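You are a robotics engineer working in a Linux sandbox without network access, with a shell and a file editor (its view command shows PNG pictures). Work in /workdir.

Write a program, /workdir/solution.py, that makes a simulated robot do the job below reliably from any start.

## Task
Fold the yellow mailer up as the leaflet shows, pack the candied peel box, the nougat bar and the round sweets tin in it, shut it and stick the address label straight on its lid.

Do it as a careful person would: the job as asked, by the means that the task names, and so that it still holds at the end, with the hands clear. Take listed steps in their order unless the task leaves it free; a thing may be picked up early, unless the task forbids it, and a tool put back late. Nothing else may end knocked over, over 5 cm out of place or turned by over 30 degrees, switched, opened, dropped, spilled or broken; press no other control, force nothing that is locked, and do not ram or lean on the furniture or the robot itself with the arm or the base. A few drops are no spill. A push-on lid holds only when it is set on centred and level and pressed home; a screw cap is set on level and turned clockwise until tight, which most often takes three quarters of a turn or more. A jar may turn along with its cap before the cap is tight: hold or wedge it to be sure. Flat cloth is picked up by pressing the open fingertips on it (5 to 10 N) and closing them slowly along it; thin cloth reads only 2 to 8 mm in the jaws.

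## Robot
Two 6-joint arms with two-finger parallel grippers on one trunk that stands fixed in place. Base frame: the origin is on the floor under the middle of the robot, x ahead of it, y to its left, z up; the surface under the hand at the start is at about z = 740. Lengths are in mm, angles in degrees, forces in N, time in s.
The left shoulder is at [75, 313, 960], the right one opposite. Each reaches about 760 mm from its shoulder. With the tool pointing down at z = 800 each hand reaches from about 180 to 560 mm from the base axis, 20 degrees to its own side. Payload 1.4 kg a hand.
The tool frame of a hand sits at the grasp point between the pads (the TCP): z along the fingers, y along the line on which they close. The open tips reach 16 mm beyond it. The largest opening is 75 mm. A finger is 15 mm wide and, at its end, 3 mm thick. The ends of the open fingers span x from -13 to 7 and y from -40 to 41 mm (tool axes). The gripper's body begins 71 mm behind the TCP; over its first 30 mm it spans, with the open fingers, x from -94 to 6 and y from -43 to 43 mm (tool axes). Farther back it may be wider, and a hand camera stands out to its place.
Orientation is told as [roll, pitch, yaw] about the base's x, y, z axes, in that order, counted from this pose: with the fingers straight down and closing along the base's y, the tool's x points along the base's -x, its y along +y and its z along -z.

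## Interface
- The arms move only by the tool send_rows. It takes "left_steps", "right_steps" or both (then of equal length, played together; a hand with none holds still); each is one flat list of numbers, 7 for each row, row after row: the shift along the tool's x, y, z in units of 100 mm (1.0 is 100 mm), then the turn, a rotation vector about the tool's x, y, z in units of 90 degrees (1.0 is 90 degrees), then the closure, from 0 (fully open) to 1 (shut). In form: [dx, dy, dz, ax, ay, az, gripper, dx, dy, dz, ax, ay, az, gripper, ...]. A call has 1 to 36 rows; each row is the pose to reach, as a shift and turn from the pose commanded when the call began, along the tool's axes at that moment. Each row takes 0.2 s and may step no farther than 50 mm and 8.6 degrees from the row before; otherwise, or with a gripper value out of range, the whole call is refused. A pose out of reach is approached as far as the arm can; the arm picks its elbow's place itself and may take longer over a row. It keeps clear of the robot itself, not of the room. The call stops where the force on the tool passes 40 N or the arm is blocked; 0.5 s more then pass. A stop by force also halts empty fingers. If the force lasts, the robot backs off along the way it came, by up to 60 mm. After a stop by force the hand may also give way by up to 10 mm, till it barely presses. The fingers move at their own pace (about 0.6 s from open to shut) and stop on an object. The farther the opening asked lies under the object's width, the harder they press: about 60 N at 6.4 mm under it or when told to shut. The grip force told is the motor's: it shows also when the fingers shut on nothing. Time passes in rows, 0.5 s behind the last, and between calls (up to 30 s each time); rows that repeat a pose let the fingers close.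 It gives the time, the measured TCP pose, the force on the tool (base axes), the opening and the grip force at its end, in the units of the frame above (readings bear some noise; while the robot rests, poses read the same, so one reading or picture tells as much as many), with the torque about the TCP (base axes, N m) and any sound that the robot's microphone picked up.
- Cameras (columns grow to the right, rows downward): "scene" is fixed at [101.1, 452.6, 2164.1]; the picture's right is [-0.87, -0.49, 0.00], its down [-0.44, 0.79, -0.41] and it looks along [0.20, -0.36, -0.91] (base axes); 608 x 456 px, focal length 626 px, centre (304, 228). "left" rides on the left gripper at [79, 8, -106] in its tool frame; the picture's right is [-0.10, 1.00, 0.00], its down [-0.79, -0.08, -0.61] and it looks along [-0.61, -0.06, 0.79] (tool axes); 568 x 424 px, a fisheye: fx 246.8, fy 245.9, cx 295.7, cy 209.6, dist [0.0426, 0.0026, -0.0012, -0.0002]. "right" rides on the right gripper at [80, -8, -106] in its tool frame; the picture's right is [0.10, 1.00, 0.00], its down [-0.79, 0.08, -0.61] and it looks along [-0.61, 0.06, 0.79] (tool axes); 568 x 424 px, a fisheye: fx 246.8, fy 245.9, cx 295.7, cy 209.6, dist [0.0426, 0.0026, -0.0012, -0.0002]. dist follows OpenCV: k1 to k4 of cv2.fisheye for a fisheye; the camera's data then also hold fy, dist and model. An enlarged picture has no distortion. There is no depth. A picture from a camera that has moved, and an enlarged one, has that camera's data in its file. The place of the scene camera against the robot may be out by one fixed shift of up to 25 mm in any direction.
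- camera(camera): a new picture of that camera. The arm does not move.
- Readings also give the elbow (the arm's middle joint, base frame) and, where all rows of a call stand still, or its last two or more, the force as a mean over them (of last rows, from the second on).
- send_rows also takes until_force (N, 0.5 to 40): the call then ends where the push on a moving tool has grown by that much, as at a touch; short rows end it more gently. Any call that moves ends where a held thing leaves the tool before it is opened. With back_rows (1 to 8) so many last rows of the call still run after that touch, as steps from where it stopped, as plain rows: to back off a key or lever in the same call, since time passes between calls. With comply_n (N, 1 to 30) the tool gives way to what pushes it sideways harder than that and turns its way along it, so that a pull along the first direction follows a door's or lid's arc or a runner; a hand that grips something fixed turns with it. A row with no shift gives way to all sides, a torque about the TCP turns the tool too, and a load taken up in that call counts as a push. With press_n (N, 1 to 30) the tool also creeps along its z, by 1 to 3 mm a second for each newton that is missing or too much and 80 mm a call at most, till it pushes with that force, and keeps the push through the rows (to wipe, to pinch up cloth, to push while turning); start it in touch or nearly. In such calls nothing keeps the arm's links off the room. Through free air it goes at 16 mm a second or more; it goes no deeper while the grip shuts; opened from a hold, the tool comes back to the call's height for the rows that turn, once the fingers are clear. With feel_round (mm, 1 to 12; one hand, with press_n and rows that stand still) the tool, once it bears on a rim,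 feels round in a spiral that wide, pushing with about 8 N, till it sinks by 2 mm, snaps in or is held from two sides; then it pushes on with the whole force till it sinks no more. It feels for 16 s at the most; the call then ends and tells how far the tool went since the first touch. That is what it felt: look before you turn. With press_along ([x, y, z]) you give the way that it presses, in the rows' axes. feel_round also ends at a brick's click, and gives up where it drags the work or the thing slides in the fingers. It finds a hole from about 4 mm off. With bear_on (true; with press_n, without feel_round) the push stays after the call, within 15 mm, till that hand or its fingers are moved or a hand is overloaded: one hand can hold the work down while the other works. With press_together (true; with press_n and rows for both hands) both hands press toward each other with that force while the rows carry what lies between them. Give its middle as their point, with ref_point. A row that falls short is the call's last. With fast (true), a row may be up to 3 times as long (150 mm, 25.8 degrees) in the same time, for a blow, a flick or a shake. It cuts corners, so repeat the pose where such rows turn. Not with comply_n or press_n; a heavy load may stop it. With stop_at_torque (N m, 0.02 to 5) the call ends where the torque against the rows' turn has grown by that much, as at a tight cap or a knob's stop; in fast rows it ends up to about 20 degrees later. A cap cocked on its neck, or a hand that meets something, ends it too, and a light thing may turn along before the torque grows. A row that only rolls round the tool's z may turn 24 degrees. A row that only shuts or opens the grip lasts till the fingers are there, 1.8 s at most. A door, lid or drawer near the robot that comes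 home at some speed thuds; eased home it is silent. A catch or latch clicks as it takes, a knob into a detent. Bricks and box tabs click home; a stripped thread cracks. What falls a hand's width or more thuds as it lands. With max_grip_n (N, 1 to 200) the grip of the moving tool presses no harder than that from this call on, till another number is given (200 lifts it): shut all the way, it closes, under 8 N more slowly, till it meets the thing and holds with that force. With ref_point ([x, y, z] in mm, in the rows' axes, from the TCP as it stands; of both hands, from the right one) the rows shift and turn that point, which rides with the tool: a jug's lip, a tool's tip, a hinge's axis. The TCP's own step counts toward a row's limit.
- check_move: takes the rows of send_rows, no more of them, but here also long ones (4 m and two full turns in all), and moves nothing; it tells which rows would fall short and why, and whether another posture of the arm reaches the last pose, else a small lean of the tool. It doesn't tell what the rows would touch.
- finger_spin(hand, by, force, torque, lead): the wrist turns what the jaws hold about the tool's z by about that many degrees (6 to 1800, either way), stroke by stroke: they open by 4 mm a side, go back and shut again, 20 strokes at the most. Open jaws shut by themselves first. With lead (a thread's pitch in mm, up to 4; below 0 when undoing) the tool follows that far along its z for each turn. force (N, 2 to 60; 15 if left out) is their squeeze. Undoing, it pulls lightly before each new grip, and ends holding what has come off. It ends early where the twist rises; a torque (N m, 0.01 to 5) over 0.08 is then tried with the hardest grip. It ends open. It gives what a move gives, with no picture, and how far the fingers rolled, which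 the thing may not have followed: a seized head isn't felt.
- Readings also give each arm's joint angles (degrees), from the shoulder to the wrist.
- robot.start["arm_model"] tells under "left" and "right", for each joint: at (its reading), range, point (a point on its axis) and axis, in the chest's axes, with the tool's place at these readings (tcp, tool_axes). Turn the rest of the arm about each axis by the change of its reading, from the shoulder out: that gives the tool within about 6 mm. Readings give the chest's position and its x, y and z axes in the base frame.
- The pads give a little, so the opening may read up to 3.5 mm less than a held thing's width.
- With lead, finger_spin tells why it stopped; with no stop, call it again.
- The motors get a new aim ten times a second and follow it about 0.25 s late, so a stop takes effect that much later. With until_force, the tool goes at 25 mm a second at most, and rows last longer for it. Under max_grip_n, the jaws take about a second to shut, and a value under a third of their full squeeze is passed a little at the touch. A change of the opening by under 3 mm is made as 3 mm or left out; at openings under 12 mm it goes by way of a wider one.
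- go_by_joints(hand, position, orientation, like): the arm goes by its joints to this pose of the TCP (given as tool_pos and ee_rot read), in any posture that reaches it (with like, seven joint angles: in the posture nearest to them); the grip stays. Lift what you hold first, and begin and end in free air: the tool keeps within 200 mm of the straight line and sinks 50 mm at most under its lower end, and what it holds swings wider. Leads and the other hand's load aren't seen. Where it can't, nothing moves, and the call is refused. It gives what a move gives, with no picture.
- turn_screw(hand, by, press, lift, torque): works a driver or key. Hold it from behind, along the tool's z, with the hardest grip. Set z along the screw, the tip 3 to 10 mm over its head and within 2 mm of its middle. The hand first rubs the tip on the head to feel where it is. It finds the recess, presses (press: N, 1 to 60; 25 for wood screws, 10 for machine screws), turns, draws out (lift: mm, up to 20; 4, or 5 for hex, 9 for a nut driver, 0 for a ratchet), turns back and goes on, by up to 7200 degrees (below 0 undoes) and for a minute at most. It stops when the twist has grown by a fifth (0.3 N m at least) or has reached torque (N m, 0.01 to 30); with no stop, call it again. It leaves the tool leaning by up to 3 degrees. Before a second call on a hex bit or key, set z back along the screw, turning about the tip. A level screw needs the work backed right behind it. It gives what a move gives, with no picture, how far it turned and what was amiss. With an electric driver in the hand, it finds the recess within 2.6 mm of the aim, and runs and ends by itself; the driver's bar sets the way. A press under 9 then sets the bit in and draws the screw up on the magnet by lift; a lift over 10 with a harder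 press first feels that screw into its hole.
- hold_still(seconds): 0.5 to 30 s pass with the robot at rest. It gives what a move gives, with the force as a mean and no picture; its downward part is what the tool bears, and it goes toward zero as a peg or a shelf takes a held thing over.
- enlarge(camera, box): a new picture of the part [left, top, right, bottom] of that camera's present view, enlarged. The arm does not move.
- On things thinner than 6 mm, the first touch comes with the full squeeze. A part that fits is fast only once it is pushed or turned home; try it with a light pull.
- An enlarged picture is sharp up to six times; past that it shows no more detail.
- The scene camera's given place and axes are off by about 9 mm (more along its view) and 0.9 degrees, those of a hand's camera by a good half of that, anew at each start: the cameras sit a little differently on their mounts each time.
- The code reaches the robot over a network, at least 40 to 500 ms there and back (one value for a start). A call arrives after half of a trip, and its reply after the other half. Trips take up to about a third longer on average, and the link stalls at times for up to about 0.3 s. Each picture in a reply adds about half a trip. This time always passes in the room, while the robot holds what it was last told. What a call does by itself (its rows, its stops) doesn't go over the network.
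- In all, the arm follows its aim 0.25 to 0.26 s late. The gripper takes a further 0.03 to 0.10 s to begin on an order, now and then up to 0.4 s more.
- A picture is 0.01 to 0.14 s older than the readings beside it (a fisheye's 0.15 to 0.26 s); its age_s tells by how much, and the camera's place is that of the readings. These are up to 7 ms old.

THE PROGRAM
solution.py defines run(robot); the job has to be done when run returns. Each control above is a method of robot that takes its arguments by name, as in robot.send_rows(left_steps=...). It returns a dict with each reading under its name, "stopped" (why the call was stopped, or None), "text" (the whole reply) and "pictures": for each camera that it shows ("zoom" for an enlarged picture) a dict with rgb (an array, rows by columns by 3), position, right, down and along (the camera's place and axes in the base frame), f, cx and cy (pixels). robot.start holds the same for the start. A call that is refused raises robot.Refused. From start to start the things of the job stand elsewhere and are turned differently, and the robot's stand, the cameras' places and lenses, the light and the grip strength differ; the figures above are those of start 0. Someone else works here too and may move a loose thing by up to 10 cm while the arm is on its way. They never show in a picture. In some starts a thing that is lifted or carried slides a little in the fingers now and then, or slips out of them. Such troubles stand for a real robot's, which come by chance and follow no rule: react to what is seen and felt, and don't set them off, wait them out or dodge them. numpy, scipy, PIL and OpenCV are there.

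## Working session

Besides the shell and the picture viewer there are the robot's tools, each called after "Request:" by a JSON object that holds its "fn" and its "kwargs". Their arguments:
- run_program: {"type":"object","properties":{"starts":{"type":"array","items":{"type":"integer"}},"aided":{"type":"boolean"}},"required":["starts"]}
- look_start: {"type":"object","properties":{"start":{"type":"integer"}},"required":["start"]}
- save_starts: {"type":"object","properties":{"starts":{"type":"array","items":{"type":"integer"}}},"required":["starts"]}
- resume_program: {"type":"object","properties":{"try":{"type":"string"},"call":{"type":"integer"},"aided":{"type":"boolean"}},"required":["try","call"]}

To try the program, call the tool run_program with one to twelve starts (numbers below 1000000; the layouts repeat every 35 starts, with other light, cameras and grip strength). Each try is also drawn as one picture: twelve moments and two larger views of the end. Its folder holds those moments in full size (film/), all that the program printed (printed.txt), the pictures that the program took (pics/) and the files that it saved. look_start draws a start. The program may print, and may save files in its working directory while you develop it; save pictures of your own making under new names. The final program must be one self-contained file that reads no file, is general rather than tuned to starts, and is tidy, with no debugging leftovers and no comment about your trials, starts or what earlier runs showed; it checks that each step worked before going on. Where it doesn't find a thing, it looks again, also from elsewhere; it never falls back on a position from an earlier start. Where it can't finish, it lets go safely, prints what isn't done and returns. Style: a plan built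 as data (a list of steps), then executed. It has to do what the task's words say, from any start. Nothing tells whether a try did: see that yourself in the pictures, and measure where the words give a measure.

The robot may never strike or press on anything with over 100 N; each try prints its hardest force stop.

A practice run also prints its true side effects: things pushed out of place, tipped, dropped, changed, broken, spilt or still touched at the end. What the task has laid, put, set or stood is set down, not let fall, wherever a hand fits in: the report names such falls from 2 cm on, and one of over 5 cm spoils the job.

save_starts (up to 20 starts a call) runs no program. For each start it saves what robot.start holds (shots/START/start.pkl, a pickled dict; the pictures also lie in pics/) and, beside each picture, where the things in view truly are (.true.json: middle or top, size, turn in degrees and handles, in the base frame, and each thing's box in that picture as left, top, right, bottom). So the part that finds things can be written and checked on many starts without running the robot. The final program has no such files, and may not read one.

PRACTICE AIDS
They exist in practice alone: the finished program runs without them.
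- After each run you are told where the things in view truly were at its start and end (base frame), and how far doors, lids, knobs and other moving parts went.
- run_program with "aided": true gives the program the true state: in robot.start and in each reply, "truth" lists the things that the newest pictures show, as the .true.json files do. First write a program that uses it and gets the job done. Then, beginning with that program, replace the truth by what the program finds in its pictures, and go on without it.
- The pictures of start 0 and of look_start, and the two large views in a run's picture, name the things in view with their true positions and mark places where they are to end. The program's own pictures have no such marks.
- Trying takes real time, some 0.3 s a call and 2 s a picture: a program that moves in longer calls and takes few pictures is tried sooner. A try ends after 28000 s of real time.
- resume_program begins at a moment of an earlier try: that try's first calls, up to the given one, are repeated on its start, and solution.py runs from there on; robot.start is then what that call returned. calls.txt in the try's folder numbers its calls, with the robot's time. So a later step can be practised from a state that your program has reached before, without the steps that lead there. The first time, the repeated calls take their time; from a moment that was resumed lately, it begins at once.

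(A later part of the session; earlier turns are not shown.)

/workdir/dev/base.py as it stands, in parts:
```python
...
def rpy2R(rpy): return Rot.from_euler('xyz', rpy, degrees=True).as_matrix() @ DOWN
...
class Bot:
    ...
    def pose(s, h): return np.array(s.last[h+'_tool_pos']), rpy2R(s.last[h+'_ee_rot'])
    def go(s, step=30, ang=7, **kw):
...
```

Request:
{"fn": "run_program", "kwargs": {"starts": [7], "aided": true}}

```text
start 7: the program ran to its end; ended at 33 s after 24 calls; force stops 0; side effects: none; picture: runs/004_start7/film.png
truly, at the start (base frame, mm): yellow mailer middle [415.0, -40.0, 741.0], turned -110.0 degrees; candied peel box middle [424.0, 333.0, 757.0], turned -99.0 degrees; yellow mailer inside top [419.0, -41.0, 743.0], turned -110.0 degrees; nougat bar middle [504.0, 326.0, 757.0], turned -92.0 degrees; round sweets tin middle [344.0, 341.0, 757.0], turned -95.0 degrees; address label middle [446.0, -431.0, 815.0], turned -78.0 degrees; label feeder middle [488.0, -422.0, 777.0], turned -78.0 degrees; yellow mailer right inner wall middle [345.0, -231.0, 741.0], turned to 0.0 degrees (shut 90.0, open 0.0); order board middle [424.0, 333.0, 744.0], turned -95.0 degrees; yellow mailer right wall top middle [359.0, -194.0, 741.0], turned to 0.0 degrees (shut 90.0, open 0.0); yellow mailer right outer wall middle [372.0, -157.0, 741.0], turned to -0.0 degrees (shut 90.0, open 0.0); yellow mailer right back ear middle [461.0, -173.0, 741.0], turned to 0.0 degrees (shut 90.0, open 0.0); yellow mailer right front ear middle [294.0, -111.0, 741.0], turned to -0.0 degrees (shut 90.0, open 0.0); yellow mailer right lid wing middle [547.0, -199.0, 741.0], turned to 0.0 degrees (shut 90.0, open 0.0)
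truly, at the end (base frame, mm): yellow mailer middle [415.0, -40.0, 741.0], turned -110.0 degrees; candied peel box middle [424.0, 333.0, 757.0], turned -99.0 degrees; yellow mailer inside top [419.0, -41.0, 743.0], turned -110.0 degrees; nougat bar middle [504.0, 326.0, 757.0], turned -92.0 degrees; round sweets tin middle [344.0, 341.0, 757.0], turned -95.0 degrees; address label middle [446.0, -431.0, 815.0], turned -78.0 degrees; yellow mailer right front ear middle [294.0, -111.0, 741.0], turned to -0.0 degrees (shut 90.0, open 0.0); yellow mailer right outer wall middle [372.0, -157.0, 741.0], turned to -0.0 degrees (shut 90.0, open 0.0); yellow mailer front wall middle [331.0, -9.0, 741.0], turned to 0.0 degrees (shut 90.0, open 0.0); yellow mailer right wall top middle [359.0, -194.0, 741.0], turned to 0.0 degrees (shut 90.0, open 0.0); yellow mailer right inner wall middle [345.0, -231.0, 741.0], turned to 0.0 degrees (shut 90.0, open 0.0); yellow mailer right back ear middle [461.0, -173.0, 741.0], turned to 0.0 degrees (shut 90.0, open 0.0); yellow mailer left front ear middle [369.0, 93.0, 741.0], turned to -0.0 degrees (shut 90.0, open 0.0); yellow mailer back wall middle [500.0, -71.0, 741.0], turned to -0.0 degrees (shut 90.0, open 0.0); yellow mailer left outer wall middle [458.0, 78.0, 741.0], turned to -0.0 degrees (shut 90.0, open 0.0); yellow mailer right lid wing middle [547.0, -199.0, 741.0], turned to 0.0 degrees (shut 90.0, open 0.0)
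truly, parts that move: yellow mailer right inner wall turns from 90 (shut) to 0 (open) degrees: 0 at the start, 0 to 0 on the way, 0 at the end; yellow mailer right wall top turns from 90 (shut) to 0 (open) degrees: 0 at the start, 0 to 0 on the way, 0 at the end; yellow mailer right outer wall turns from 90 (shut) to 0 (open) degrees: -0 at the start, -0 to -0 on the way, -0 at the end; yellow mailer right back ear turns from 90 (shut) to 0 (open) degrees: 0 at the start, 0 to 0 on the way, 0 at the end; yellow mailer right front ear turns from 90 (shut) to 0 (open) degrees: -0 at the start, -0 to -0 on the way, -0 at the end; yellow mailer right lid wing turns from 90 (shut) to 0 (open) degrees: 0 at the start, 0 to 0 on the way, 0 at the end; yellow mailer front wall turns from 90 (shut) to 0 (open) degrees: 0 at the start, 0 to 0 on the way, 0 at the end; yellow mailer left front ear turns from 90 (shut) to 0 (open) degrees: -0 at the start, -0 to -0 on the way, -0 at the end
57.0], 'size': [100.0, 34.0, 17.0], 'yaw': -92.0, 'tilt': 0, 'foot_top_z': [749.0, 766.0]}, {'name': 'round sweets tin', 'centre': [344.0, 341.0, 757.0], 'size': [53.0, 53.0, 17.0], 'yaw': -95.0, 'tilt': 0, 'foot_top_z': [749.0, 766.0]}, {'name': 'address label', 'centre': [446.0, -431.0, 815.0], 'size': [60.0, 80.0, 0.0], 'yaw': -78.0, 'tilt': 0, 'foot_top_z': [814.0, 816.0]}, {'name': 'yellow mailer right front ear', 'centre': [294.0, -111.0, 741.0], 'handles': [[292.0, -130.0, 741.0]], 'moves': 'turns', 'axis': [-0.94, 0.34, 0.0], 'pivot': [300.0, -88.0, 741.0], 'now': -0.0, 'shut_open': [90.0, 0.0]}, {'name': 'yellow mailer right outer wall', 'centre': [372.0, -157.0, 741.0], 'moves': 'turns', 'axis': [-0.94, 0.34, 0.0], 'pivot': [385.0, -123.0, 741.0], 'now': -0.0, 'shut_open': [90.0, 0.0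]}, {'name': 'yellow mailer front wall', 'centre': [331.0, -9.0, 741.0], 'moves': 'turns', 'axis': [0.34, 0.94, 0.0], 'pivot': [365.0, -21.0, 741.0], 'now': 0.0, 'shut_open': [90.0, 0.0]}, {'name': 'yellow mailer right wall top', 'centre': [359.0, -194.0, 741.0], 'moves': 'turns', 'axis': [-0.94, 0.34, 0.0], 'pivot': [360.0, -191.0, 741.0], 'now': 0.0, 'shut_open': [90.0, 0.0]}, {'name': 'yellow mailer right inner wall', 'centre': [345.0, -231.0, 741.0], 'handles': [[335.0, -258.0, 741.0]], 'moves': 'turns', 'axis': [-0.94, 0.34, 0.0], 'pivot': [357.0, -198.0, 741.0], 'now': 0.0, 'shut_open': [90.0, 0.0]}, {'name': 'yellow mailer right back ear', 'centre': [461.0, -173.0, 741.0], 'handles': [[452.0, -188.0, 741.0]], 'moves': 'turns', 'axis': [-0.94, 0.34, 0.0], 'pivot': [472.0, -151.0, 741.0], 'now': 0.0, 'shut_open': [90.0, 0.0]}, {'name': 'yellow mailer left front ear', 'centre': [369.0, 93.0, 741.0], 'handles': [[379.0, 109.0, 741.0]], 'moves': 'turns', 'axis': [0.94, -0.34, 0.0], 'pivot': [359.0, 71.0, 741.0], 'now': -0.0, 'shut_open': [90.0, 0.0]}, {'name': 'yellow mailer back wall', 'centre': [500.0, -71.0, 741.0], 'moves': 'turns', 'axis': [-0.34, -0.94, 0.0], 'pivot': [466.0, -58.0, 741.0], 'now': -0.0, 'shut_open': [90.0, 0.0]}, {'name': 'yellow mailer left outer wall', 'centre': [458.0, 78.0, 741.0], 'moves': 'turns', 'axis': [0.94, -0.34, 0.0], 'pivot': [446.0, 43.0, 741.0], 'now': -0.0, 'shut_open': [90.0, 0.0]}, {'name': 'yellow mailer right lid wing', 'centre': [547.0, -199.0, 741.0], 'handles': [[546.0, -229.0, 741.0]], 'moves': 'turns', 'axis': [-0.94, 0.34, 0.0], 'pivot': [556.0, -173.0, 741.0], 'now': 0.0, 'shut_open': [90.0, 0.0]}], 'pictures': {}}
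```

```bash
cd /workdir; d=$(ls -d runs/* | tail -1); ls $d $d/pics; cat $d/printed.txt; head -c 1500 $d/calls.txt
```

```text
runs/004_start7:
calls.txt
film
film.png
pics
printed.txt
scene.pkl
solution.py

runs/004_start7/pics:
000_left.json
000_left.png
000_right.json
000_right.png
000_scene.json
000_scene.png
002_scene.json
002_scene.png
005_zoom.json
005_zoom.png
006_zoom.json
006_zoom.png
007_zoom.json
007_zoom.png
008_zoom.json
008_zoom.png
009_zoom.json
009_zoom.png
010_zoom.json
010_zoom.png
011_zoom.json
011_zoom.png
012_zoom.json
012_zoom.png
014_zoom.json
014_zoom.png
015_zoom.json
015_zoom.png
016_zoom.json
016_zoom.png
017_zoom.json
017_zoom.png
018_zoom.json
018_zoom.png
019_zoom.json
019_zoom.png
020_zoom.json
020_zoom.png
022_zoom.json
022_zoom.png
024_right.json
024_right.png
027_right.json
027_right.png
/workdir/runs/004_start7 ['.link', 'solution.py', 'printed.txt', 'pics'] True
time_s: 1.8
left_tool_pos: [203.1, 523.5, 999.7]
left_ee_rot: [0.2, 0.5, 0.8]
left_force: [1.9, 0.7, 2.1]
left_wrist_torque: [-0.05, -0.03, -0.02]
left_grip_width: 75.1
left_grasp_force: 0.0
left_joint angles: [-49.8, 4.5, 0.0, 95.5, 80.1, 90.5, -49.0]
left_elbow: [85.9, 331.0, 1223.0]
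right_tool_pos: [199.7, -516.9, 994.0]
right_ee_rot: [0.0, 1.1, -2.0]
right_force: [-1.1, 1.7, -1.3]
right_wrist_torque: [-0.04, -0.03, -0.06]
right_grip_width: 0.0
right_grasp_force: 36.6
right_joint angles: [-49.5, 3.6, 0.0, 97.9, 79.2, 90.8, -47.5]
right_elbow: [83.9, -328.0, 1223.1]
left joints allow a turn about the tool's z of: [60.0, -180.0]
right joints allow a turn about the tool's z of: [180.0, -60.0]
chest position: [-0.1, 0.2, 960.2]
chest axes: [[1.0, 0.0, 0.0], [0.0, 1.0, 0.0], [0.0, 0.0, 1.0]] dict_keys(['stopped', 'text', 'time_s', 'left_tool_pos', 'left_ee_rot', 'left_force', 'left_wrist_torque', 'left_grip_width', 'left_grasp_force', 'left_joint angles', 'left_elbow', 'right_tool_pos', 'right_ee_rot', 'right_force', 'right_wrist_torque', 'right_grip_width', 'right_grasp_force', 'right_joint angles', 'right_elbow', "left joints allow a turn about the tool's z of", "right joints allow a turn about the tool's z of", 'chest position', 'chest axes', 'truth', 'pictures']) dict_keys([]) 1.6363272666931152
taken dict_keys(['stopped', 'text', 'taken', 'truth', 'pictures']) 0.891434907913208
time_s: 13.6
left_tool_pos: [203.0, 523.1, 999.0]
left_ee_rot: [0.0, 0.4, 0.3]
left_force: [2.4, 1.6, 2.1]
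left_mean force: [2.08, 1.74, 1.25]
left_wrist_torque: [0.05, 0.02, 0.01]
left_grip_width: 75.1
left_grasp_force: 0.0
left_joint angles: [-49.9, 4.5, 0.0, 95.7, 80.1, 90.3, -49.6]
left_elbow: [85.9, 331.0, 1223.0]
right_tool_pos: [199.3, -518.8, 994.8]
right_ee_rot: [0.1, 0.9, -0.4]
right_force: [0.5, 0.4, -1.1]
right_mean force: [-0.08, 0.96, -1.31]
right_wrist_torque: [-0.06, -0.01, -0.04]
right_grip_width: 0.0
right_grasp_force: 36.3
right_joint angles: [-49.7, 3.6, 0.0, 97.7, 79.4, 90.6, -49.3]
right_elbow: [83.9, -328.0, 1223.1]
chest position: [-0.1, 0.2, 960.2]
chest axes: [[1.0, 0.0, 0.0], [0.0, 1.0, 0.0], [0.0, 0.0, 1.0]] dict_keys(['stopped', 'text', 'time_s', 'left_tool_pos', 'left_ee_rot', 'left_force', 'left_mean force', 'left_wrist_torque', 'left_grip_width', 'left_grasp_force', 'left_joint angles', 'left_elbow', 'right_tool_pos', 'right_ee_rot', 'right_force', 'right_mean force', 'right_wrist_torque', 'right_grip_width', 'right_grasp_force', 'right_joint angles', 'right_elbow', 'chest position', 'chest axes', 'truth', 'pictures']) 8.993765115737915
6.00 times; it has an f, cx and cy of its own 1.0364339351654053
time_s: 29.3
left_tool_pos: [203.0, 523.1, 999.1]
left_ee_rot: [0.0, 0.4, 0.3]
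left_force: [2.2, 1.3, 1.8]
left_wrist_torque: [0.03, 0.03, 0.0]
left_grip_width: 75.1
left_grasp_force: 0.1
left_joint angles: [-49.9, 4.5, 0.0, 95.7, 80.1, 90.3, -49.6]
left_elbow: [85.9, 331.0, 1223.0]
right_tool_pos: [294.6, -106.1, 898.7]
right_ee_rot: [0.0, 0.8, 1.2]
right_force: [-1.4, -1.3, -1.1]
right_wrist_torque: [-0.02, 0.03, 0.07]
right_grip_width: 0.0
right_grasp_force: 36.9
right_joint angles: [34.7, 17.9, 0.0, 102.6, 60.1, 89.6, 33.5]
right_elbow: [142.9, -242.0, 1211.0]
right joints allow a turn about the tool's z of: [80.0, -160.0]
chest position: [-0.1, 0.2, 960.2]
chest axes: [[1.0, 0.0, 0.0], [0.0, 1.0, 0.0], [0.0, 0.0, 1.0]]
time_s: 31.8
left_tool_pos: [203.0, 523.0, 999.1]
left_ee_rot: [0.0, 0.4, 0.3]
left_force: [2.0, 1.5, 1.2]
left_mean force: [2.11, 1.6, 1.32]
left_wrist_torque: [-0.01, 0.01, 0.03]
left_grip_width: 75.1
left_grasp_force: 0.1
left_joint angles: [-49.9, 4.5, 0.0, 95.7, 80.1, 90.3, -49.6]
left_elbow: [85.9, 331.0, 1223.0]
right_tool_pos: [295.9, -103.5, 898.8]
right_ee_rot: [0.1, 0.7, 0.2]
right_force: [-3.0, -0.9, -1.3]
right_mean force: [-2.26, -2.14, -0.52]
right_wrist_torque: [0.03, 0.05, 0.01]
right_grip_width: 74.8
right_grasp_force: 0.1
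right_joint angles: [34.8, 18.2, 0.0, 102.2, 60.1, 89.5, 34.6]
right_elbow: [144.0, -240.9, 1210.8]
right joints allow a turn about the tool's z of: [80.0, -160.0]
chest position: [-0.1, 0.2, 960.2]
chest axes: [[1.0, 0.0, 0.0], [0.0, 1.0, 0.0], [0.0, 0.0, 1.0]]
{'stopped': None, 'text': "right hand would fall short: row 2 (row 2: the arm can't take that pose from this posture; short by 291.0 mm and 0.0 degrees; no clear posture reaches the last pose from here)", 'right hand would fall short': "row 2 (row 2: the arm can't take that pose from this posture; short by 291.0 mm and 0.0 degrees; no clear posture reaches the last pose from here)", 'truth': [{'name': 'yellow mailer', 'centre': [415.0, -40.0, 741.0], 'size': [176.0, 108.0, 3.0], 'yaw': -110.0, 'tilt': 0, 'foot_top_z': [740.0, 743.0]}, {'name': 'candied peel box', 'centre': [424.0, 333.0, 757.0], 'size': [76.0, 50.0, 17.0], 'yaw': -99.0, 'tilt': 0, 'foot_top_z': [749.0, 766.0]}, {'name': 'yellow mailer inside', 'top': [419.0, -41.0, 743.0], 'size': [132.0, 81.0], 'yaw': -110.0}, {'name': 'nougat bar', 'centre': [504.0, 326.0, 757.0], 'size': [100.0, 34.0, 17.0], 'yaw': -92.0, 'tilt': 0, 'foot_top_z': [749.0, 766.0]}, {'name': 'round sweets tin', 'centre': [344.0, 341.0, 757.0], 'size': [53.0, 53.0, 17.0], 'yaw': -95.0, 'tilt': 0, 'foot_top_z': [749.0, 766.0]}, {'name': 'address label', 'centre': [446.0, -431.0, 815.0], 'size': [60.0, 80.0, 0.0], 'yaw': -78.0, 'tilt': 0, 'foot_top_z': [814.0, 816.0]}, {'name': 'yellow mailer right front ear', 'centre': [294.0, -111.0, 741.0], 'handles': [[292.0, -130.0, 741.0]], 'moves': 'turns', 'axis': [-0.94, 0.34, 0.0], 'pivot': [300.0, -88.0, 741.0], 'now': -0.0, 'shut_open': [90.0, 0.0]}, {'name': 'yellow mailer right outer wall', 'centre': [372.0, -157.0, 741.0], 'moves': 'turns',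 'axis': [-0.94, 0.34, 0.0], 'pivot': [385.0, -123.0, 741.0], 'now': -0.0, 'shut_open': [90.0, 0.0]}, {'name': 'yellow mailer front wall', 'centre': [331.0, -9.0, 741.0], 'moves': 'turns', 'axis': [0.34, 0.94, 0.0], 'pivot': [365.0, -21.0, 741.0], 'now': 0.0, 'shut_open': [90.0, 0.0]}, {'name': 'yellow mailer right wall top', 'centre': [359.0, -194.0, 741.0], 'moves': 'turns', 'axis': [-0.94, 0.34, 0.0], 'pivot': [360.0, -191.0, 741.0], 'now': 0.0, 'shut_open': [90.0, 0.0]}, {'name': 'yellow mailer right inner wall', 'centre': [345.0, -231.0, 741.0], 'handles': [[335.0, -258.0, 741.0]], 'moves': 'turns', 'axis': [-0.94, 0.34, 0.0], 'pivot': [357.0, -198.0, 741.0], 'now': 0.0, 'shut_open': [90.0, 0.0]}, {'name': 'yellow mailer right back ear', 'centre': [461.0, -173.0, 741.0], 'handles': [[452.0, -188.0, 741.0]], 'moves': 'turns', 'axis': [-0.94, 0.34, 0.0], 'pivot': [472.0, -151.0, 741.0], 'now': 0.0, 'shut_open': [90.0, 0.0]}, {'name': 'yellow mailer left front ear', 'centre': [369.0, 93.0, 741.0], 'handles': [[379.0, 109.0, 741.0]], 'moves': 'turns', 'axis': [0.94, -0.34, 0.0], 'pivot': [359.0, 71.0, 741.0], 'now': -0.0, 'shut_open': [90.0, 0.0]}, {'name': 'yellow mailer back wall', 'centre': [500.0, -71.0, 741.0], 'moves': 'turns', 'axis': [-0.34, -0.94, 0.0], 'pivot': [466.0, -58.0, 741.0], 'now': -0.0, 'shut_open': [90.0, 0.0]}, {'name': 'yellow mailer left outer wall', 'centre': [458.0, 78.0, 741.0], 'moves': 'turns', 'axis': [0.94, -0.34, 0.0], 'pivot': [446.0, 43.0, 741.0], 'now': -0.0, 'shut_open': [90.0, 0.0]}, {'name': 'yellow mailer right lid wing', 'centre': [547.0, -199.0, 741.0], 'handles': [[546.0, -229.0, 741.0]], 'moves': 'turns', 'axis': [-0.94, 0.34, 0.0], 'pivot': [556.0, -173.0, 741.0], 'now': 0.0, 'shut_open': [90.0, 0.0]}], 'pictures': {}}
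1 1.8 s send_rows
2 2.2 s camera
3 13.6 s hold_still
4 14.1 s enlarge
5 14.8 s enlarge
6 15.5 s enlarge
7 16.3 s enlarge
8 17.0 s enlarge
9 17.7 s enlarge
10 18.5 s enlarge
11 19.2 s enlarge
12 19.9 s enlarge
13 20.6 s enlarge
14 21.3 s enlarge
15 22.0 s enlarge
16 22.8 s enlarge
17 23.6 s enlarge
18 24.3 s enlarge
19 25.1 s enlarge
20 29.3 s send_rows
21 29.8 s camera
22 31.8 s send_rows
23 32.4 s camera
24 33.1 s check_move
```

```bash
cd /workdir; cat > /tmp/mosaic.py <<'EOF'
import json, numpy as np, cv2, glob
S=3
c=np.array([415,-40,743.]); a=np.radians(-110); U=np.array([np.cos(a),np.sin(a),0]); V=np.array([-np.sin(a),np.cos(a),0])
us=np.arange(-270,270,1/S); vs=np.arange(330,-150,-1/S)
uu,vv=np.meshgrid(us,vs)
X=c+uu[...,None]*U+vv[...,None]*V
acc=np.zeros(uu.shape+(3,));n=np.zeros(uu.shape+(1,))
for f in sorted(glob.glob('runs/004_start7/pics/*_zoom.png')):
    j=json.load(open(f[:-4]+'.json')); im=cv2.imread(f)
    D=X-j['position']; z=D@j['along']
    x=(j['f']*(D@j['right'])/z+j['cx']-.5).astype(np.float32); y=(j['f']*(D@j['down'])/z+j['cy']-.5).astype(np.float32)
    m=((x>2)&(x<605)&(y>2)&(y<453))[...,None]
    acc+=cv2.remap(im,x,y,cv2.INTER_LINEAR)*m; n+=m
im=(acc/np.maximum(n,1e-3)).astype(np.uint8)
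cv2.imwrite('pics/blank.png',im)
EOF
python3 /tmp/mosaic.py
python3 -c "
import cv2,numpy as np
a=cv2.imread('/workdir/runs/004_start7/pics/024_right.png');b=cv2.imread('/workdir/runs/004_start7/pics/027_right.png')
cv2.imwrite('/workdir/pics/t.png',cv2.resize(np.hstack([a,b]),None,fx=1.5,fy=1.5))"
```

```text
(no output)
```

View /workdir/pics/blank.png

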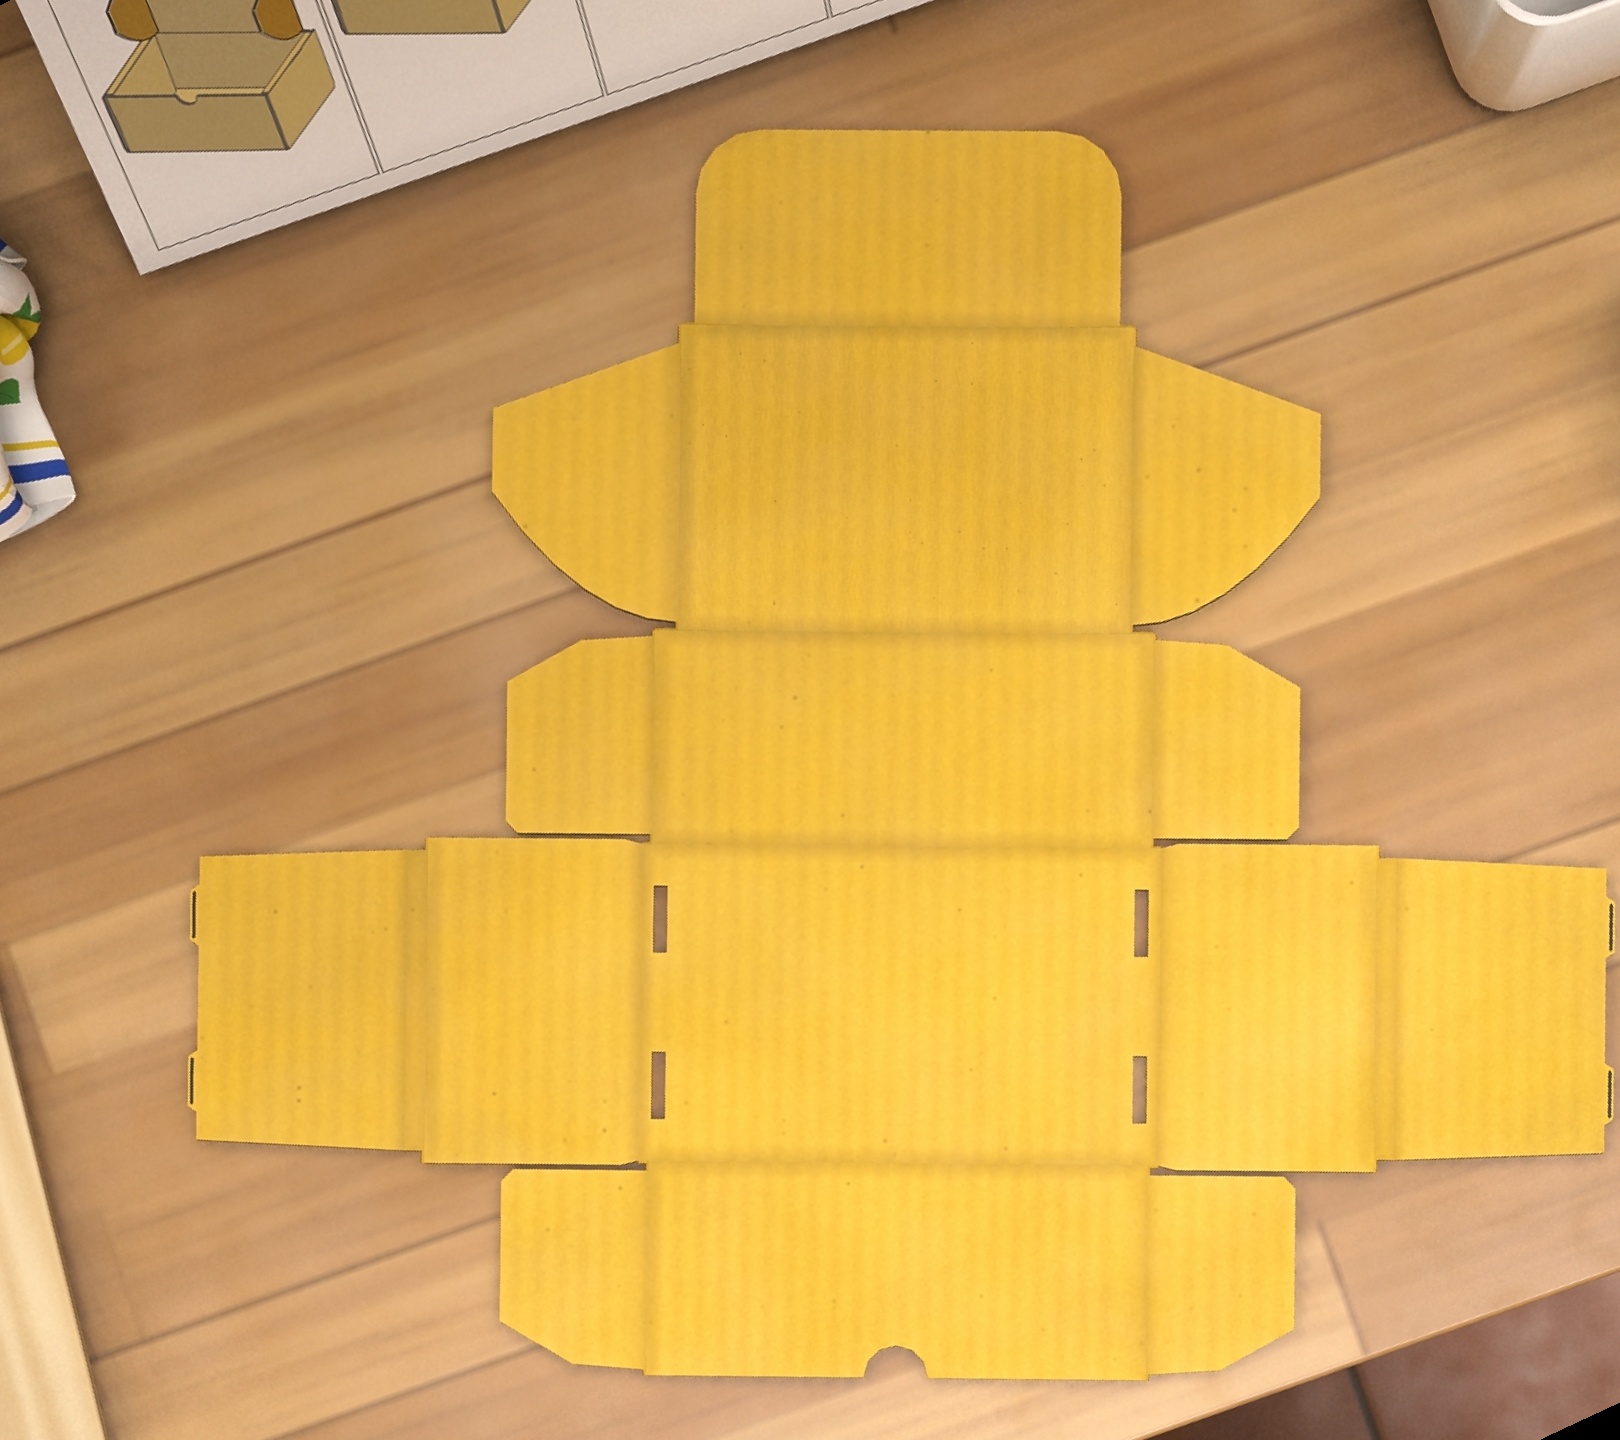

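View /workdir/pics/t.png

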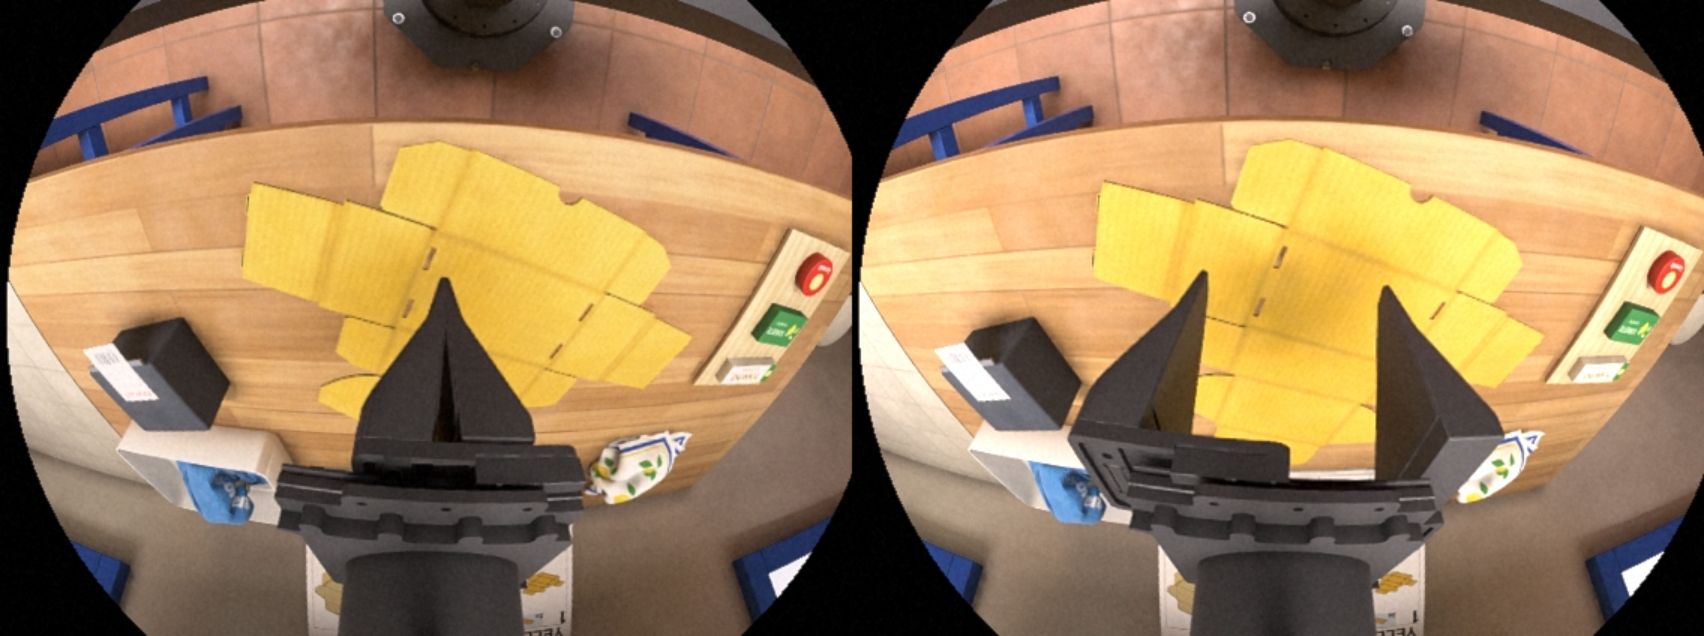

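```bash
cd /workdir
cat dev/base.py > solution.py; cat >> solution.py <<'EOF'
def run(robot):
    b = Bot(robot)
    log=[]
    def snap(h):
        b.last=robot.hold_still(seconds=0.8)
        r=robot.camera(camera=h)
        log.append((h,{k:v for k,v in b.last.items() if k not in('truth','pictures')},r['pictures'][h],b.cmd[h]))
    def zoom(h):
        P=robot.start['pictures']['scene']
        p,R=b.pose(h); X=p+R@[-10,0,-90]-P['position']
        x=P['f']*(X@P['right'])/(X@P['along'])+P['cx']; y=P['f']*(X@P['down'])/(X@P['along'])+P['cy']
        r=robot.enlarge(camera='scene', box=[int(x-140),int(y-105),int(x+140),int(y+105)])
        log.append(('zoom',{k:v for k,v in b.last.items() if k not in('truth','pictures')},r['pictures']['zoom'],b.cmd[h]))
    b.go(left=(np.array([200,520,1000]), rpy2R([0,0,0]), 0), right=(np.array([250,-300,1000]), rpy2R([0,0,0]), 0))
    b.go(right=(np.array([330,60,1050]), rpy2R([0,-60,50]), 0))
    b.go(right=(np.array([330,60,1050]), rpy2R([0,-90,50]), 0)); zoom('right')
    b.go(right=(np.array([330,60,1050]), rpy2R([0,-90,50]), 1)); b.go(right=(np.array([330,60,1050]), rpy2R([0,-90,50]), 1)); zoom('right')
    R=rpy2R([0,-90,50])@Rot.from_euler('z',90,degrees=True).as_matrix()
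    b.go(right=(np.array([330,60,1050]), R, 1)); zoom('right')
    b.go(right=(np.array([330,0,1000]), rpy2R([0,-50,50]), 1))
    rng=np.random.default_rng(0)
    for h,sg in (('right',-1),('left',1)):
        for i in range(16):
            p=np.array([rng.uniform(300,480),rng.uniform(-60,120)*sg-40,rng.uniform(830,920)])
            R=rpy2R([rng.uniform(-25,25),rng.uniform(-45,5),0])
            R=Rot.from_euler('z',-sg*rng.uniform(-10,90),degrees=True).as_matrix()@R
            b.go(**{h:(p,R,1)}); snap(h)
        b.go(**{h:(np.array([300,sg*150,980]), rpy2R([0,0,0]), 1)})
        b.go(**{h:(np.array([200,sg*520,1000]), rpy2R([0,0,0]), 1)})
    pickle.dump(log,open('log.pkl','wb'))
EOF
```

```text
(no output)
```

Request:
{"fn": "run_program", "kwargs": {"starts": [7]}}

```text
start 7: the program ran to its end; ended at 190 s after 110 calls; force stops 0; side effects: none; picture: runs/005_start7/film.png
truly, at the start (base frame, mm): yellow mailer middle [415.0, -40.0, 741.0], turned -110.0 degrees; candied peel box middle [424.0, 333.0, 757.0], turned -99.0 degrees; yellow mailer inside top [419.0, -41.0, 743.0], turned -110.0 degrees; nougat bar middle [504.0, 326.0, 757.0], turned -92.0 degrees; round sweets tin middle [344.0, 341.0, 757.0], turned -95.0 degrees; address label middle [446.0, -431.0, 815.0], turned -78.0 degrees; label feeder middle [488.0, -422.0, 777.0], turned -78.0 degrees; yellow mailer right inner wall middle [345.0, -231.0, 741.0], turned to 0.0 degrees (shut 90.0, open 0.0); order board middle [424.0, 333.0, 744.0], turned -95.0 degrees; yellow mailer right wall top middle [359.0, -194.0, 741.0], turned to 0.0 degrees (shut 90.0, open 0.0); yellow mailer right outer wall middle [372.0, -157.0, 741.0], turned to -0.0 degrees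 (shut 90.0, open 0.0); yellow mailer right back ear middle [461.0, -173.0, 741.0], turned to 0.0 degrees (shut 90.0, open 0.0); yellow mailer right front ear middle [294.0, -111.0, 741.0], turned to -0.0 degrees (shut 90.0, open 0.0); yellow mailer right lid wing middle [547.0, -199.0, 741.0], turned to 0.0 degrees (shut 90.0, open 0.0)
truly, at the end (base frame, mm): yellow mailer middle [415.0, -40.0, 741.0], turned -110.0 degrees; candied peel box middle [424.0, 333.0, 757.0], turned -99.0 degrees; yellow mailer inside top [419.0, -41.0, 743.0], turned -110.0 degrees; nougat bar middle [504.0, 326.0, 757.0], turned -92.0 degrees; round sweets tin middle [344.0, 341.0, 757.0], turned -95.0 degrees; address label middle [446.0, -431.0, 815.0], turned -78.0 degrees; yellow mailer left inner wall middle [485.0, 152.0, 741.0], turned to 0.0 degrees (shut 90.0, open 0.0); yellow mailer left wall top middle [472.0, 115.0, 741.0], turned to 0.0 degrees (shut 90.0, open 0.0); yellow mailer left outer wall middle [458.0, 78.0, 741.0], turned to -0.0 degrees (shut 90.0, open 0.0); yellow mailer left back ear middle [536.0, 32.0, 741.0], turned to 0.0 degrees (shut 90.0, open 0.0); order board middle [424.0, 333.0, 744.0], turned -95.0 degrees; yellow mailer left front ear middle [369.0, 93.0, 741.0], turned to -0.0 degrees (shut 90.0, open 0.0); lemon-print tea towel middle [730.0, 228.0, 763.0], its own corners [[683.0, 340.0, 741.0], [735.0, 281.0, 741.0], [847.0, 187.0, 741.0], [660.0, 273.0, 741.0]], 19% lying open; yellow mailer left lid wing middle [619.0, -3.0, 741.0], turned to 0.0 degrees (shut 90.0, open 0.0); yellow mailer back wall middle [500.0, -71.0, 741.0], turned to -0.0 degrees (shut 90.0, open 0.0); yellow mailer front wall middle [331.0, -9.0, 741.0], turned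 to 0.0 degrees (shut 90.0, open 0.0)
truly, parts that move: yellow mailer right inner wall turns from 90 (shut) to 0 (open) degrees: 0 at the start, 0 to 0 on the way, 0 at the end; yellow mailer right wall top turns from 90 (shut) to 0 (open) degrees: 0 at the start, 0 to 0 on the way, 0 at the end; yellow mailer right outer wall turns from 90 (shut) to 0 (open) degrees: -0 at the start, -0 to -0 on the way, -0 at the end; yellow mailer right back ear turns from 90 (shut) to 0 (open) degrees: 0 at the start, 0 to 0 on the way, 0 at the end; yellow mailer right front ear turns from 90 (shut) to 0 (open) degrees: -0 at the start, -0 to -0 on the way, -0 at the end; yellow mailer right lid wing turns from 90 (shut) to 0 (open) degrees: 0 at the start, 0 to 0 on the way, 0 at the end; yellow mailer front wall turns from 90 (shut) to 0 (open) degrees: 0 at the start, 0 to 0 on the way, 0 at the end; yellow mailer back wall turns from 90 (shut) to 0 (open) degrees: -0 at the start, -0 to -0 on the way, -0 at the end
```

```bash
cd /workdir; cat > /tmp/g.py <<'EOF'
import pickle,cv2,numpy as np,sys
sys.path.insert(0,'dev')
from base import *
log=pickle.load(open('runs/005_start7/log.pkl','rb'))
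out=[]
for k,(h,r,P,cmd) in enumerate(log[:3]):
    p=np.array(r['right_tool_pos']);R=rpy2R(r['right_ee_rot'])
    S=2.5
    a=np.arange(-130,130,1/S); z=np.arange(-250,40,1/S)
    aa,zz=np.meshgrid(a,z)
    ax=R[:,1] if k<2 else R[:,0]
    X=p+aa[...,None]*ax+zz[...,None]*R[:,2]
    D=X-P['position']; d=D@P['along']
    x=(P['f']*(D@P['right'])/d+P['cx']-.5).astype(np.float32); y=(P['f']*(D@P['down'])/d+P['cy']-.5).astype(np.float32)
    im=cv2.remap(P['rgb'][:,:,::-1].copy(),x,y,cv2.INTER_CUBIC)
    im=(255*(im/255.)**0.6).astype(np.uint8)
    for t in range(-120,130,20):
        cv2.putText(im,str(t),(int((t+130)*S)-10,im.shape[0]-4),0,.35,(0,0,255))
        for q in range(-240,40,20): cv2.circle(im,(int((t+130)*S),int((q+250)*S)),1,(0,255,0),-1)
    for q in range(-240,40,20): cv2.putText(im,str(q),(0,int((q+250)*S)+3),0,.35,(0,0,255))
    out.append(im)
cv2.imwrite('pics/t.png',np.hstack(out))
EOF
python3 /tmp/g.py
```

```text
(no output)
```

View /workdir/pics/t.png

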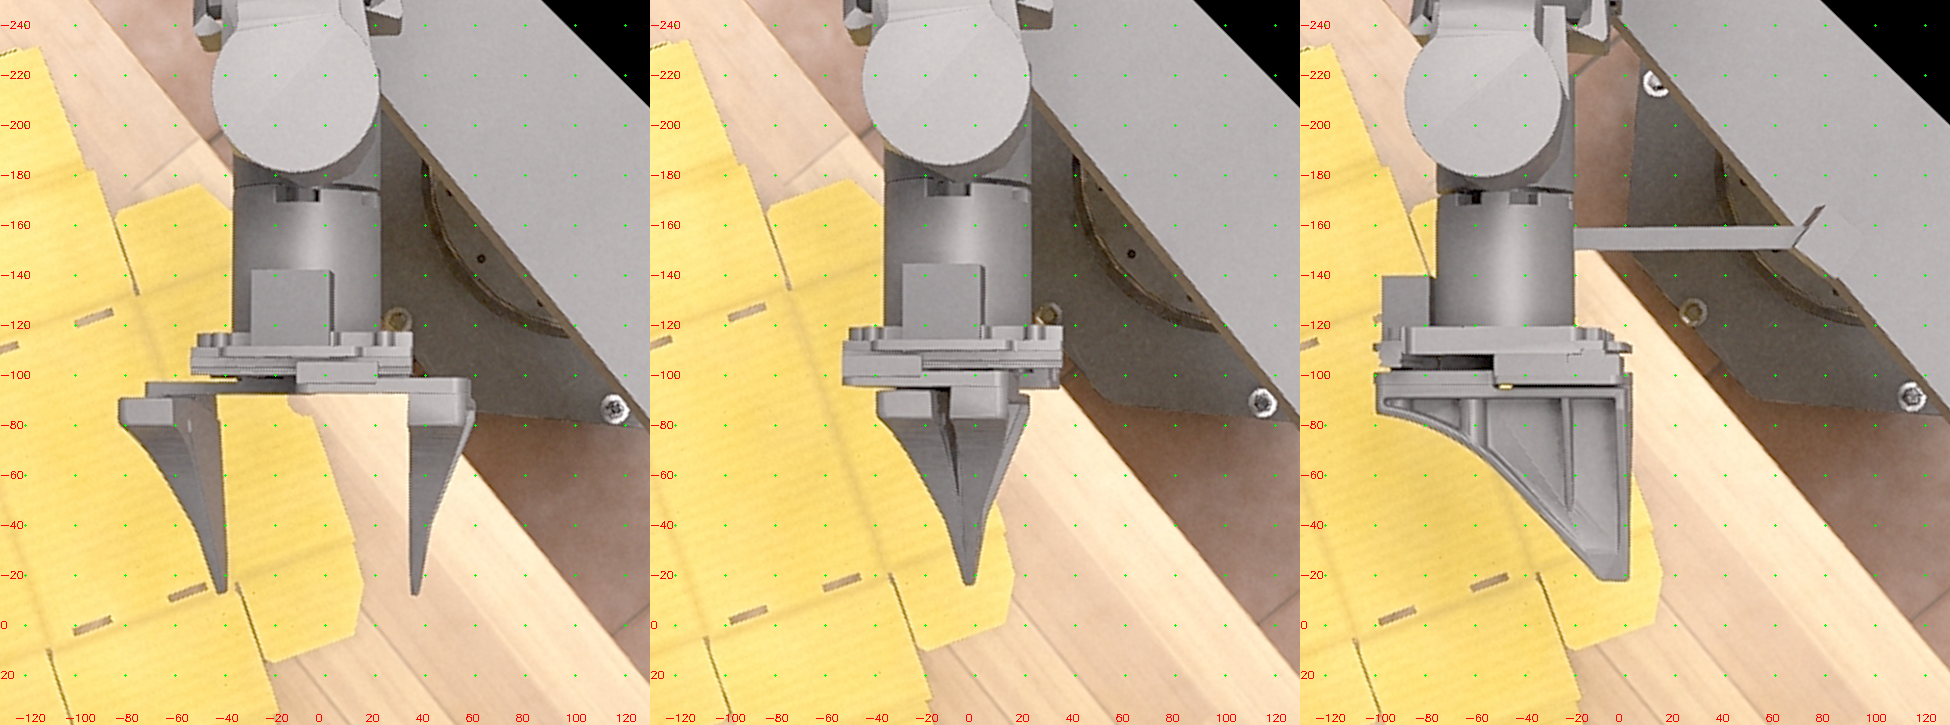

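```bash
cd /workdir
cat > /tmp/geo.py <<'EOF'
import json,numpy as np,collections,pickle
A=collections.defaultdict(list)
for s in range(20):
    T={}
    for c in ('scene','right','left'):
        for t in json.load(open(f'shots/{s}/pics/000_{c}.true.json'))['things']: T[t['name']]=t
    m=T['yellow mailer']; a=np.radians(m['yaw'])
    l,r=T.get('yellow mailer left outer wall'),T.get('yellow mailer right outer wall')
    if l and r:
        d=np.array(r['centre'])-l['centre']; a=np.arctan2(d[1],d[0])
    R=np.array([[np.cos(a),np.sin(a),0],[-np.sin(a),np.cos(a),0],[0,0,1]])
    for n,t in T.items():
        if 'pivot' in t:
            A[n].append(np.r_[R@(np.array(t['pivot'])-m['centre']),R@(np.array(t['centre'])-m['centre']),t['shut_open']])
for n in sorted(A): print(n[14:],len(A[n]),np.round(np.mean(A[n],0),1))
for s in (0,5,7):
    d=pickle.load(open(f'shots/{s}/start.pkl','rb'))
    for h in ('left','right'):
        m=d['arm_model'][h]
        from scipy.spatial.transform import Rotation as Rot
        P=np.array(m['point']);Ax=np.array(m['axis']);at=m['at']; t=np.array(m['tcp']);R=np.array(m['tool_axes']).T
        for i in range(6,-1,-1):
            pass
        P=P.copy()
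        for i in range(7):
            if i==2: continue
            Q=Rot.from_rotvec(-at[i]*Ax[i]/np.linalg.norm(Ax[i]),degrees=True).as_matrix()
            o=P[i].copy()
            P[i:]=(P[i:]-o)@Q.T+o; Ax[i:]=Ax[i:]@Q.T; t=Q@(t-o)+o; R=Q@R
        print(s,h,np.round(P[[0,1,3,4,5,6]],1).tolist(),np.round(t,1))
        if s==0: print(np.round(Ax,3).tolist(),np.round(R,3).tolist())
EOF
python3 /tmp/geo.py
```

```text
back wall 8 [-0.1 54.   0.  -0.  90.5  0.  90.   0. ]
front wall 14 [ -0.  -54.    0.    0.  -90.2   0.   90.    0. ]
left back ear 9 [ -84.9   91.4    0.  -108.7   89.3    0.    90.     0. ]
left front ear 14 [ -84.7  -91.     0.  -109.   -89.     0.    90.     0. ]
left inner wall 12 [-1.678e+02  3.000e-01  0.000e+00 -2.039e+02  2.000e-01  0.000e+00
  9.000e+01  0.000e+00]
left lid wing 4 [ -76.8  178.     0.  -104.   179.1    0.    90.     0. ]
left outer wall 14 [-8.830e+01  1.000e-01  0.000e+00 -1.248e+02  1.000e-01  0.000e+00
  9.000e+01  0.000e+00]
left wall top 14 [-161.3    0.2    0.  -164.6    0.2    0.    90.     0. ]
right back ear 12 [ 85.   91.3   0.  109.1  89.1   0.   90.    0. ]
right front ear 19 [ 84.9 -91.3   0.  108.9 -88.9   0.   90.    0. ]
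right inner wall 14 [ 1.682e+02 -2.000e-01  0.000e+00  2.041e+02 -2.000e-01  0.000e+00
  9.000e+01  0.000e+00]
right lid wing 2 [ 76.3 177.9   0.  103.9 179.    0.   90.    0. ]
right outer wall 18 [ 8.83e+01 -0.00e+00  0.00e+00  1.25e+02  1.00e-01  0.00e+00  9.00e+01
  0.00e+00]
right wall top 17 [ 1.613e+02 -0.000e+00  0.000e+00  1.649e+02 -1.000e-01  0.000e+00
  9.000e+01  0.000e+00]
0 left [[60.0, 300.0, -40.9], [80.0, 299.9, -0.0], [80.0, 300.0, 264.0], [20.0, 300.0, 509.0], [-19.5, 300.0, 582.9], [20.0, 264.7, 582.8]] [ 64.1 133.6 582.9]
[[0.0, 0.0, -1.0], [0.0, 1.0, -0.0], [0.0, 0.0, 0.0], [0.0, 1.0, 0.0], [0.0, 1.0, -0.0], [-1.0, 0.0, 0.0], [0.0, 1.0, -0.0]] [[1.0, 0.0, -0.0], [-0.0, -0.0, -1.0], [-0.0, 1.0, 0.0]]
0 right [[60.0, -300.0, -40.9], [80.0, -299.9, 0.0], [79.9, -300.0, 264.0], [20.0, -299.9, 509.1], [-19.5, -300.0, 583.0], [20.0, -264.6, 583.1]] [  64.  -133.7  583. ]
[[0.0, 0.0, 1.0], [0.0, 1.0, 0.0], [0.0, 0.0, 0.0], [0.0, 1.0, -0.0], [0.0, 1.0, -0.0], [1.0, -0.0, 0.0], [0.0, 1.0, -0.0]] [[1.0, 0.0, 0.0], [0.0, 0.0, 1.0], [0.0, -1.0, -0.0]]
5 left [[60.0, 300.0, -40.9], [80.0, 300.0, 0.0], [80.0, 300.0, 264.0], [19.9, 300.0, 509.0], [-19.5, 300.0, 583.1], [20.0, 264.8, 583.0]] [ 63.9 133.8 583. ]
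5 right [[60.0, -300.0, -40.9], [80.0, -300.0, 0.0], [80.0, -299.9, 264.1], [20.1, -300.0, 509.0], [-19.5, -300.0, 583.1], [20.1, -264.8, 583.1]] [  64.1 -133.8  583. ]
7 left [[60.0, 300.0, -40.9], [80.0, 300.0, 0.0], [80.0, 299.9, 264.0], [20.0, 299.9, 509.0], [-19.5, 299.9, 583.0], [20.0, 264.6, 583.1]] [ 64.1 133.6 583. ]
7 right [[60.0, -300.0, -40.9], [79.9, -300.0, 0.0], [80.0, -300.0, 264.0], [20.0, -300.0, 509.0], [-19.5, -300.0, 583.1], [20.0, -264.8, 583.1]] [  64.  -133.7  583.1]
```

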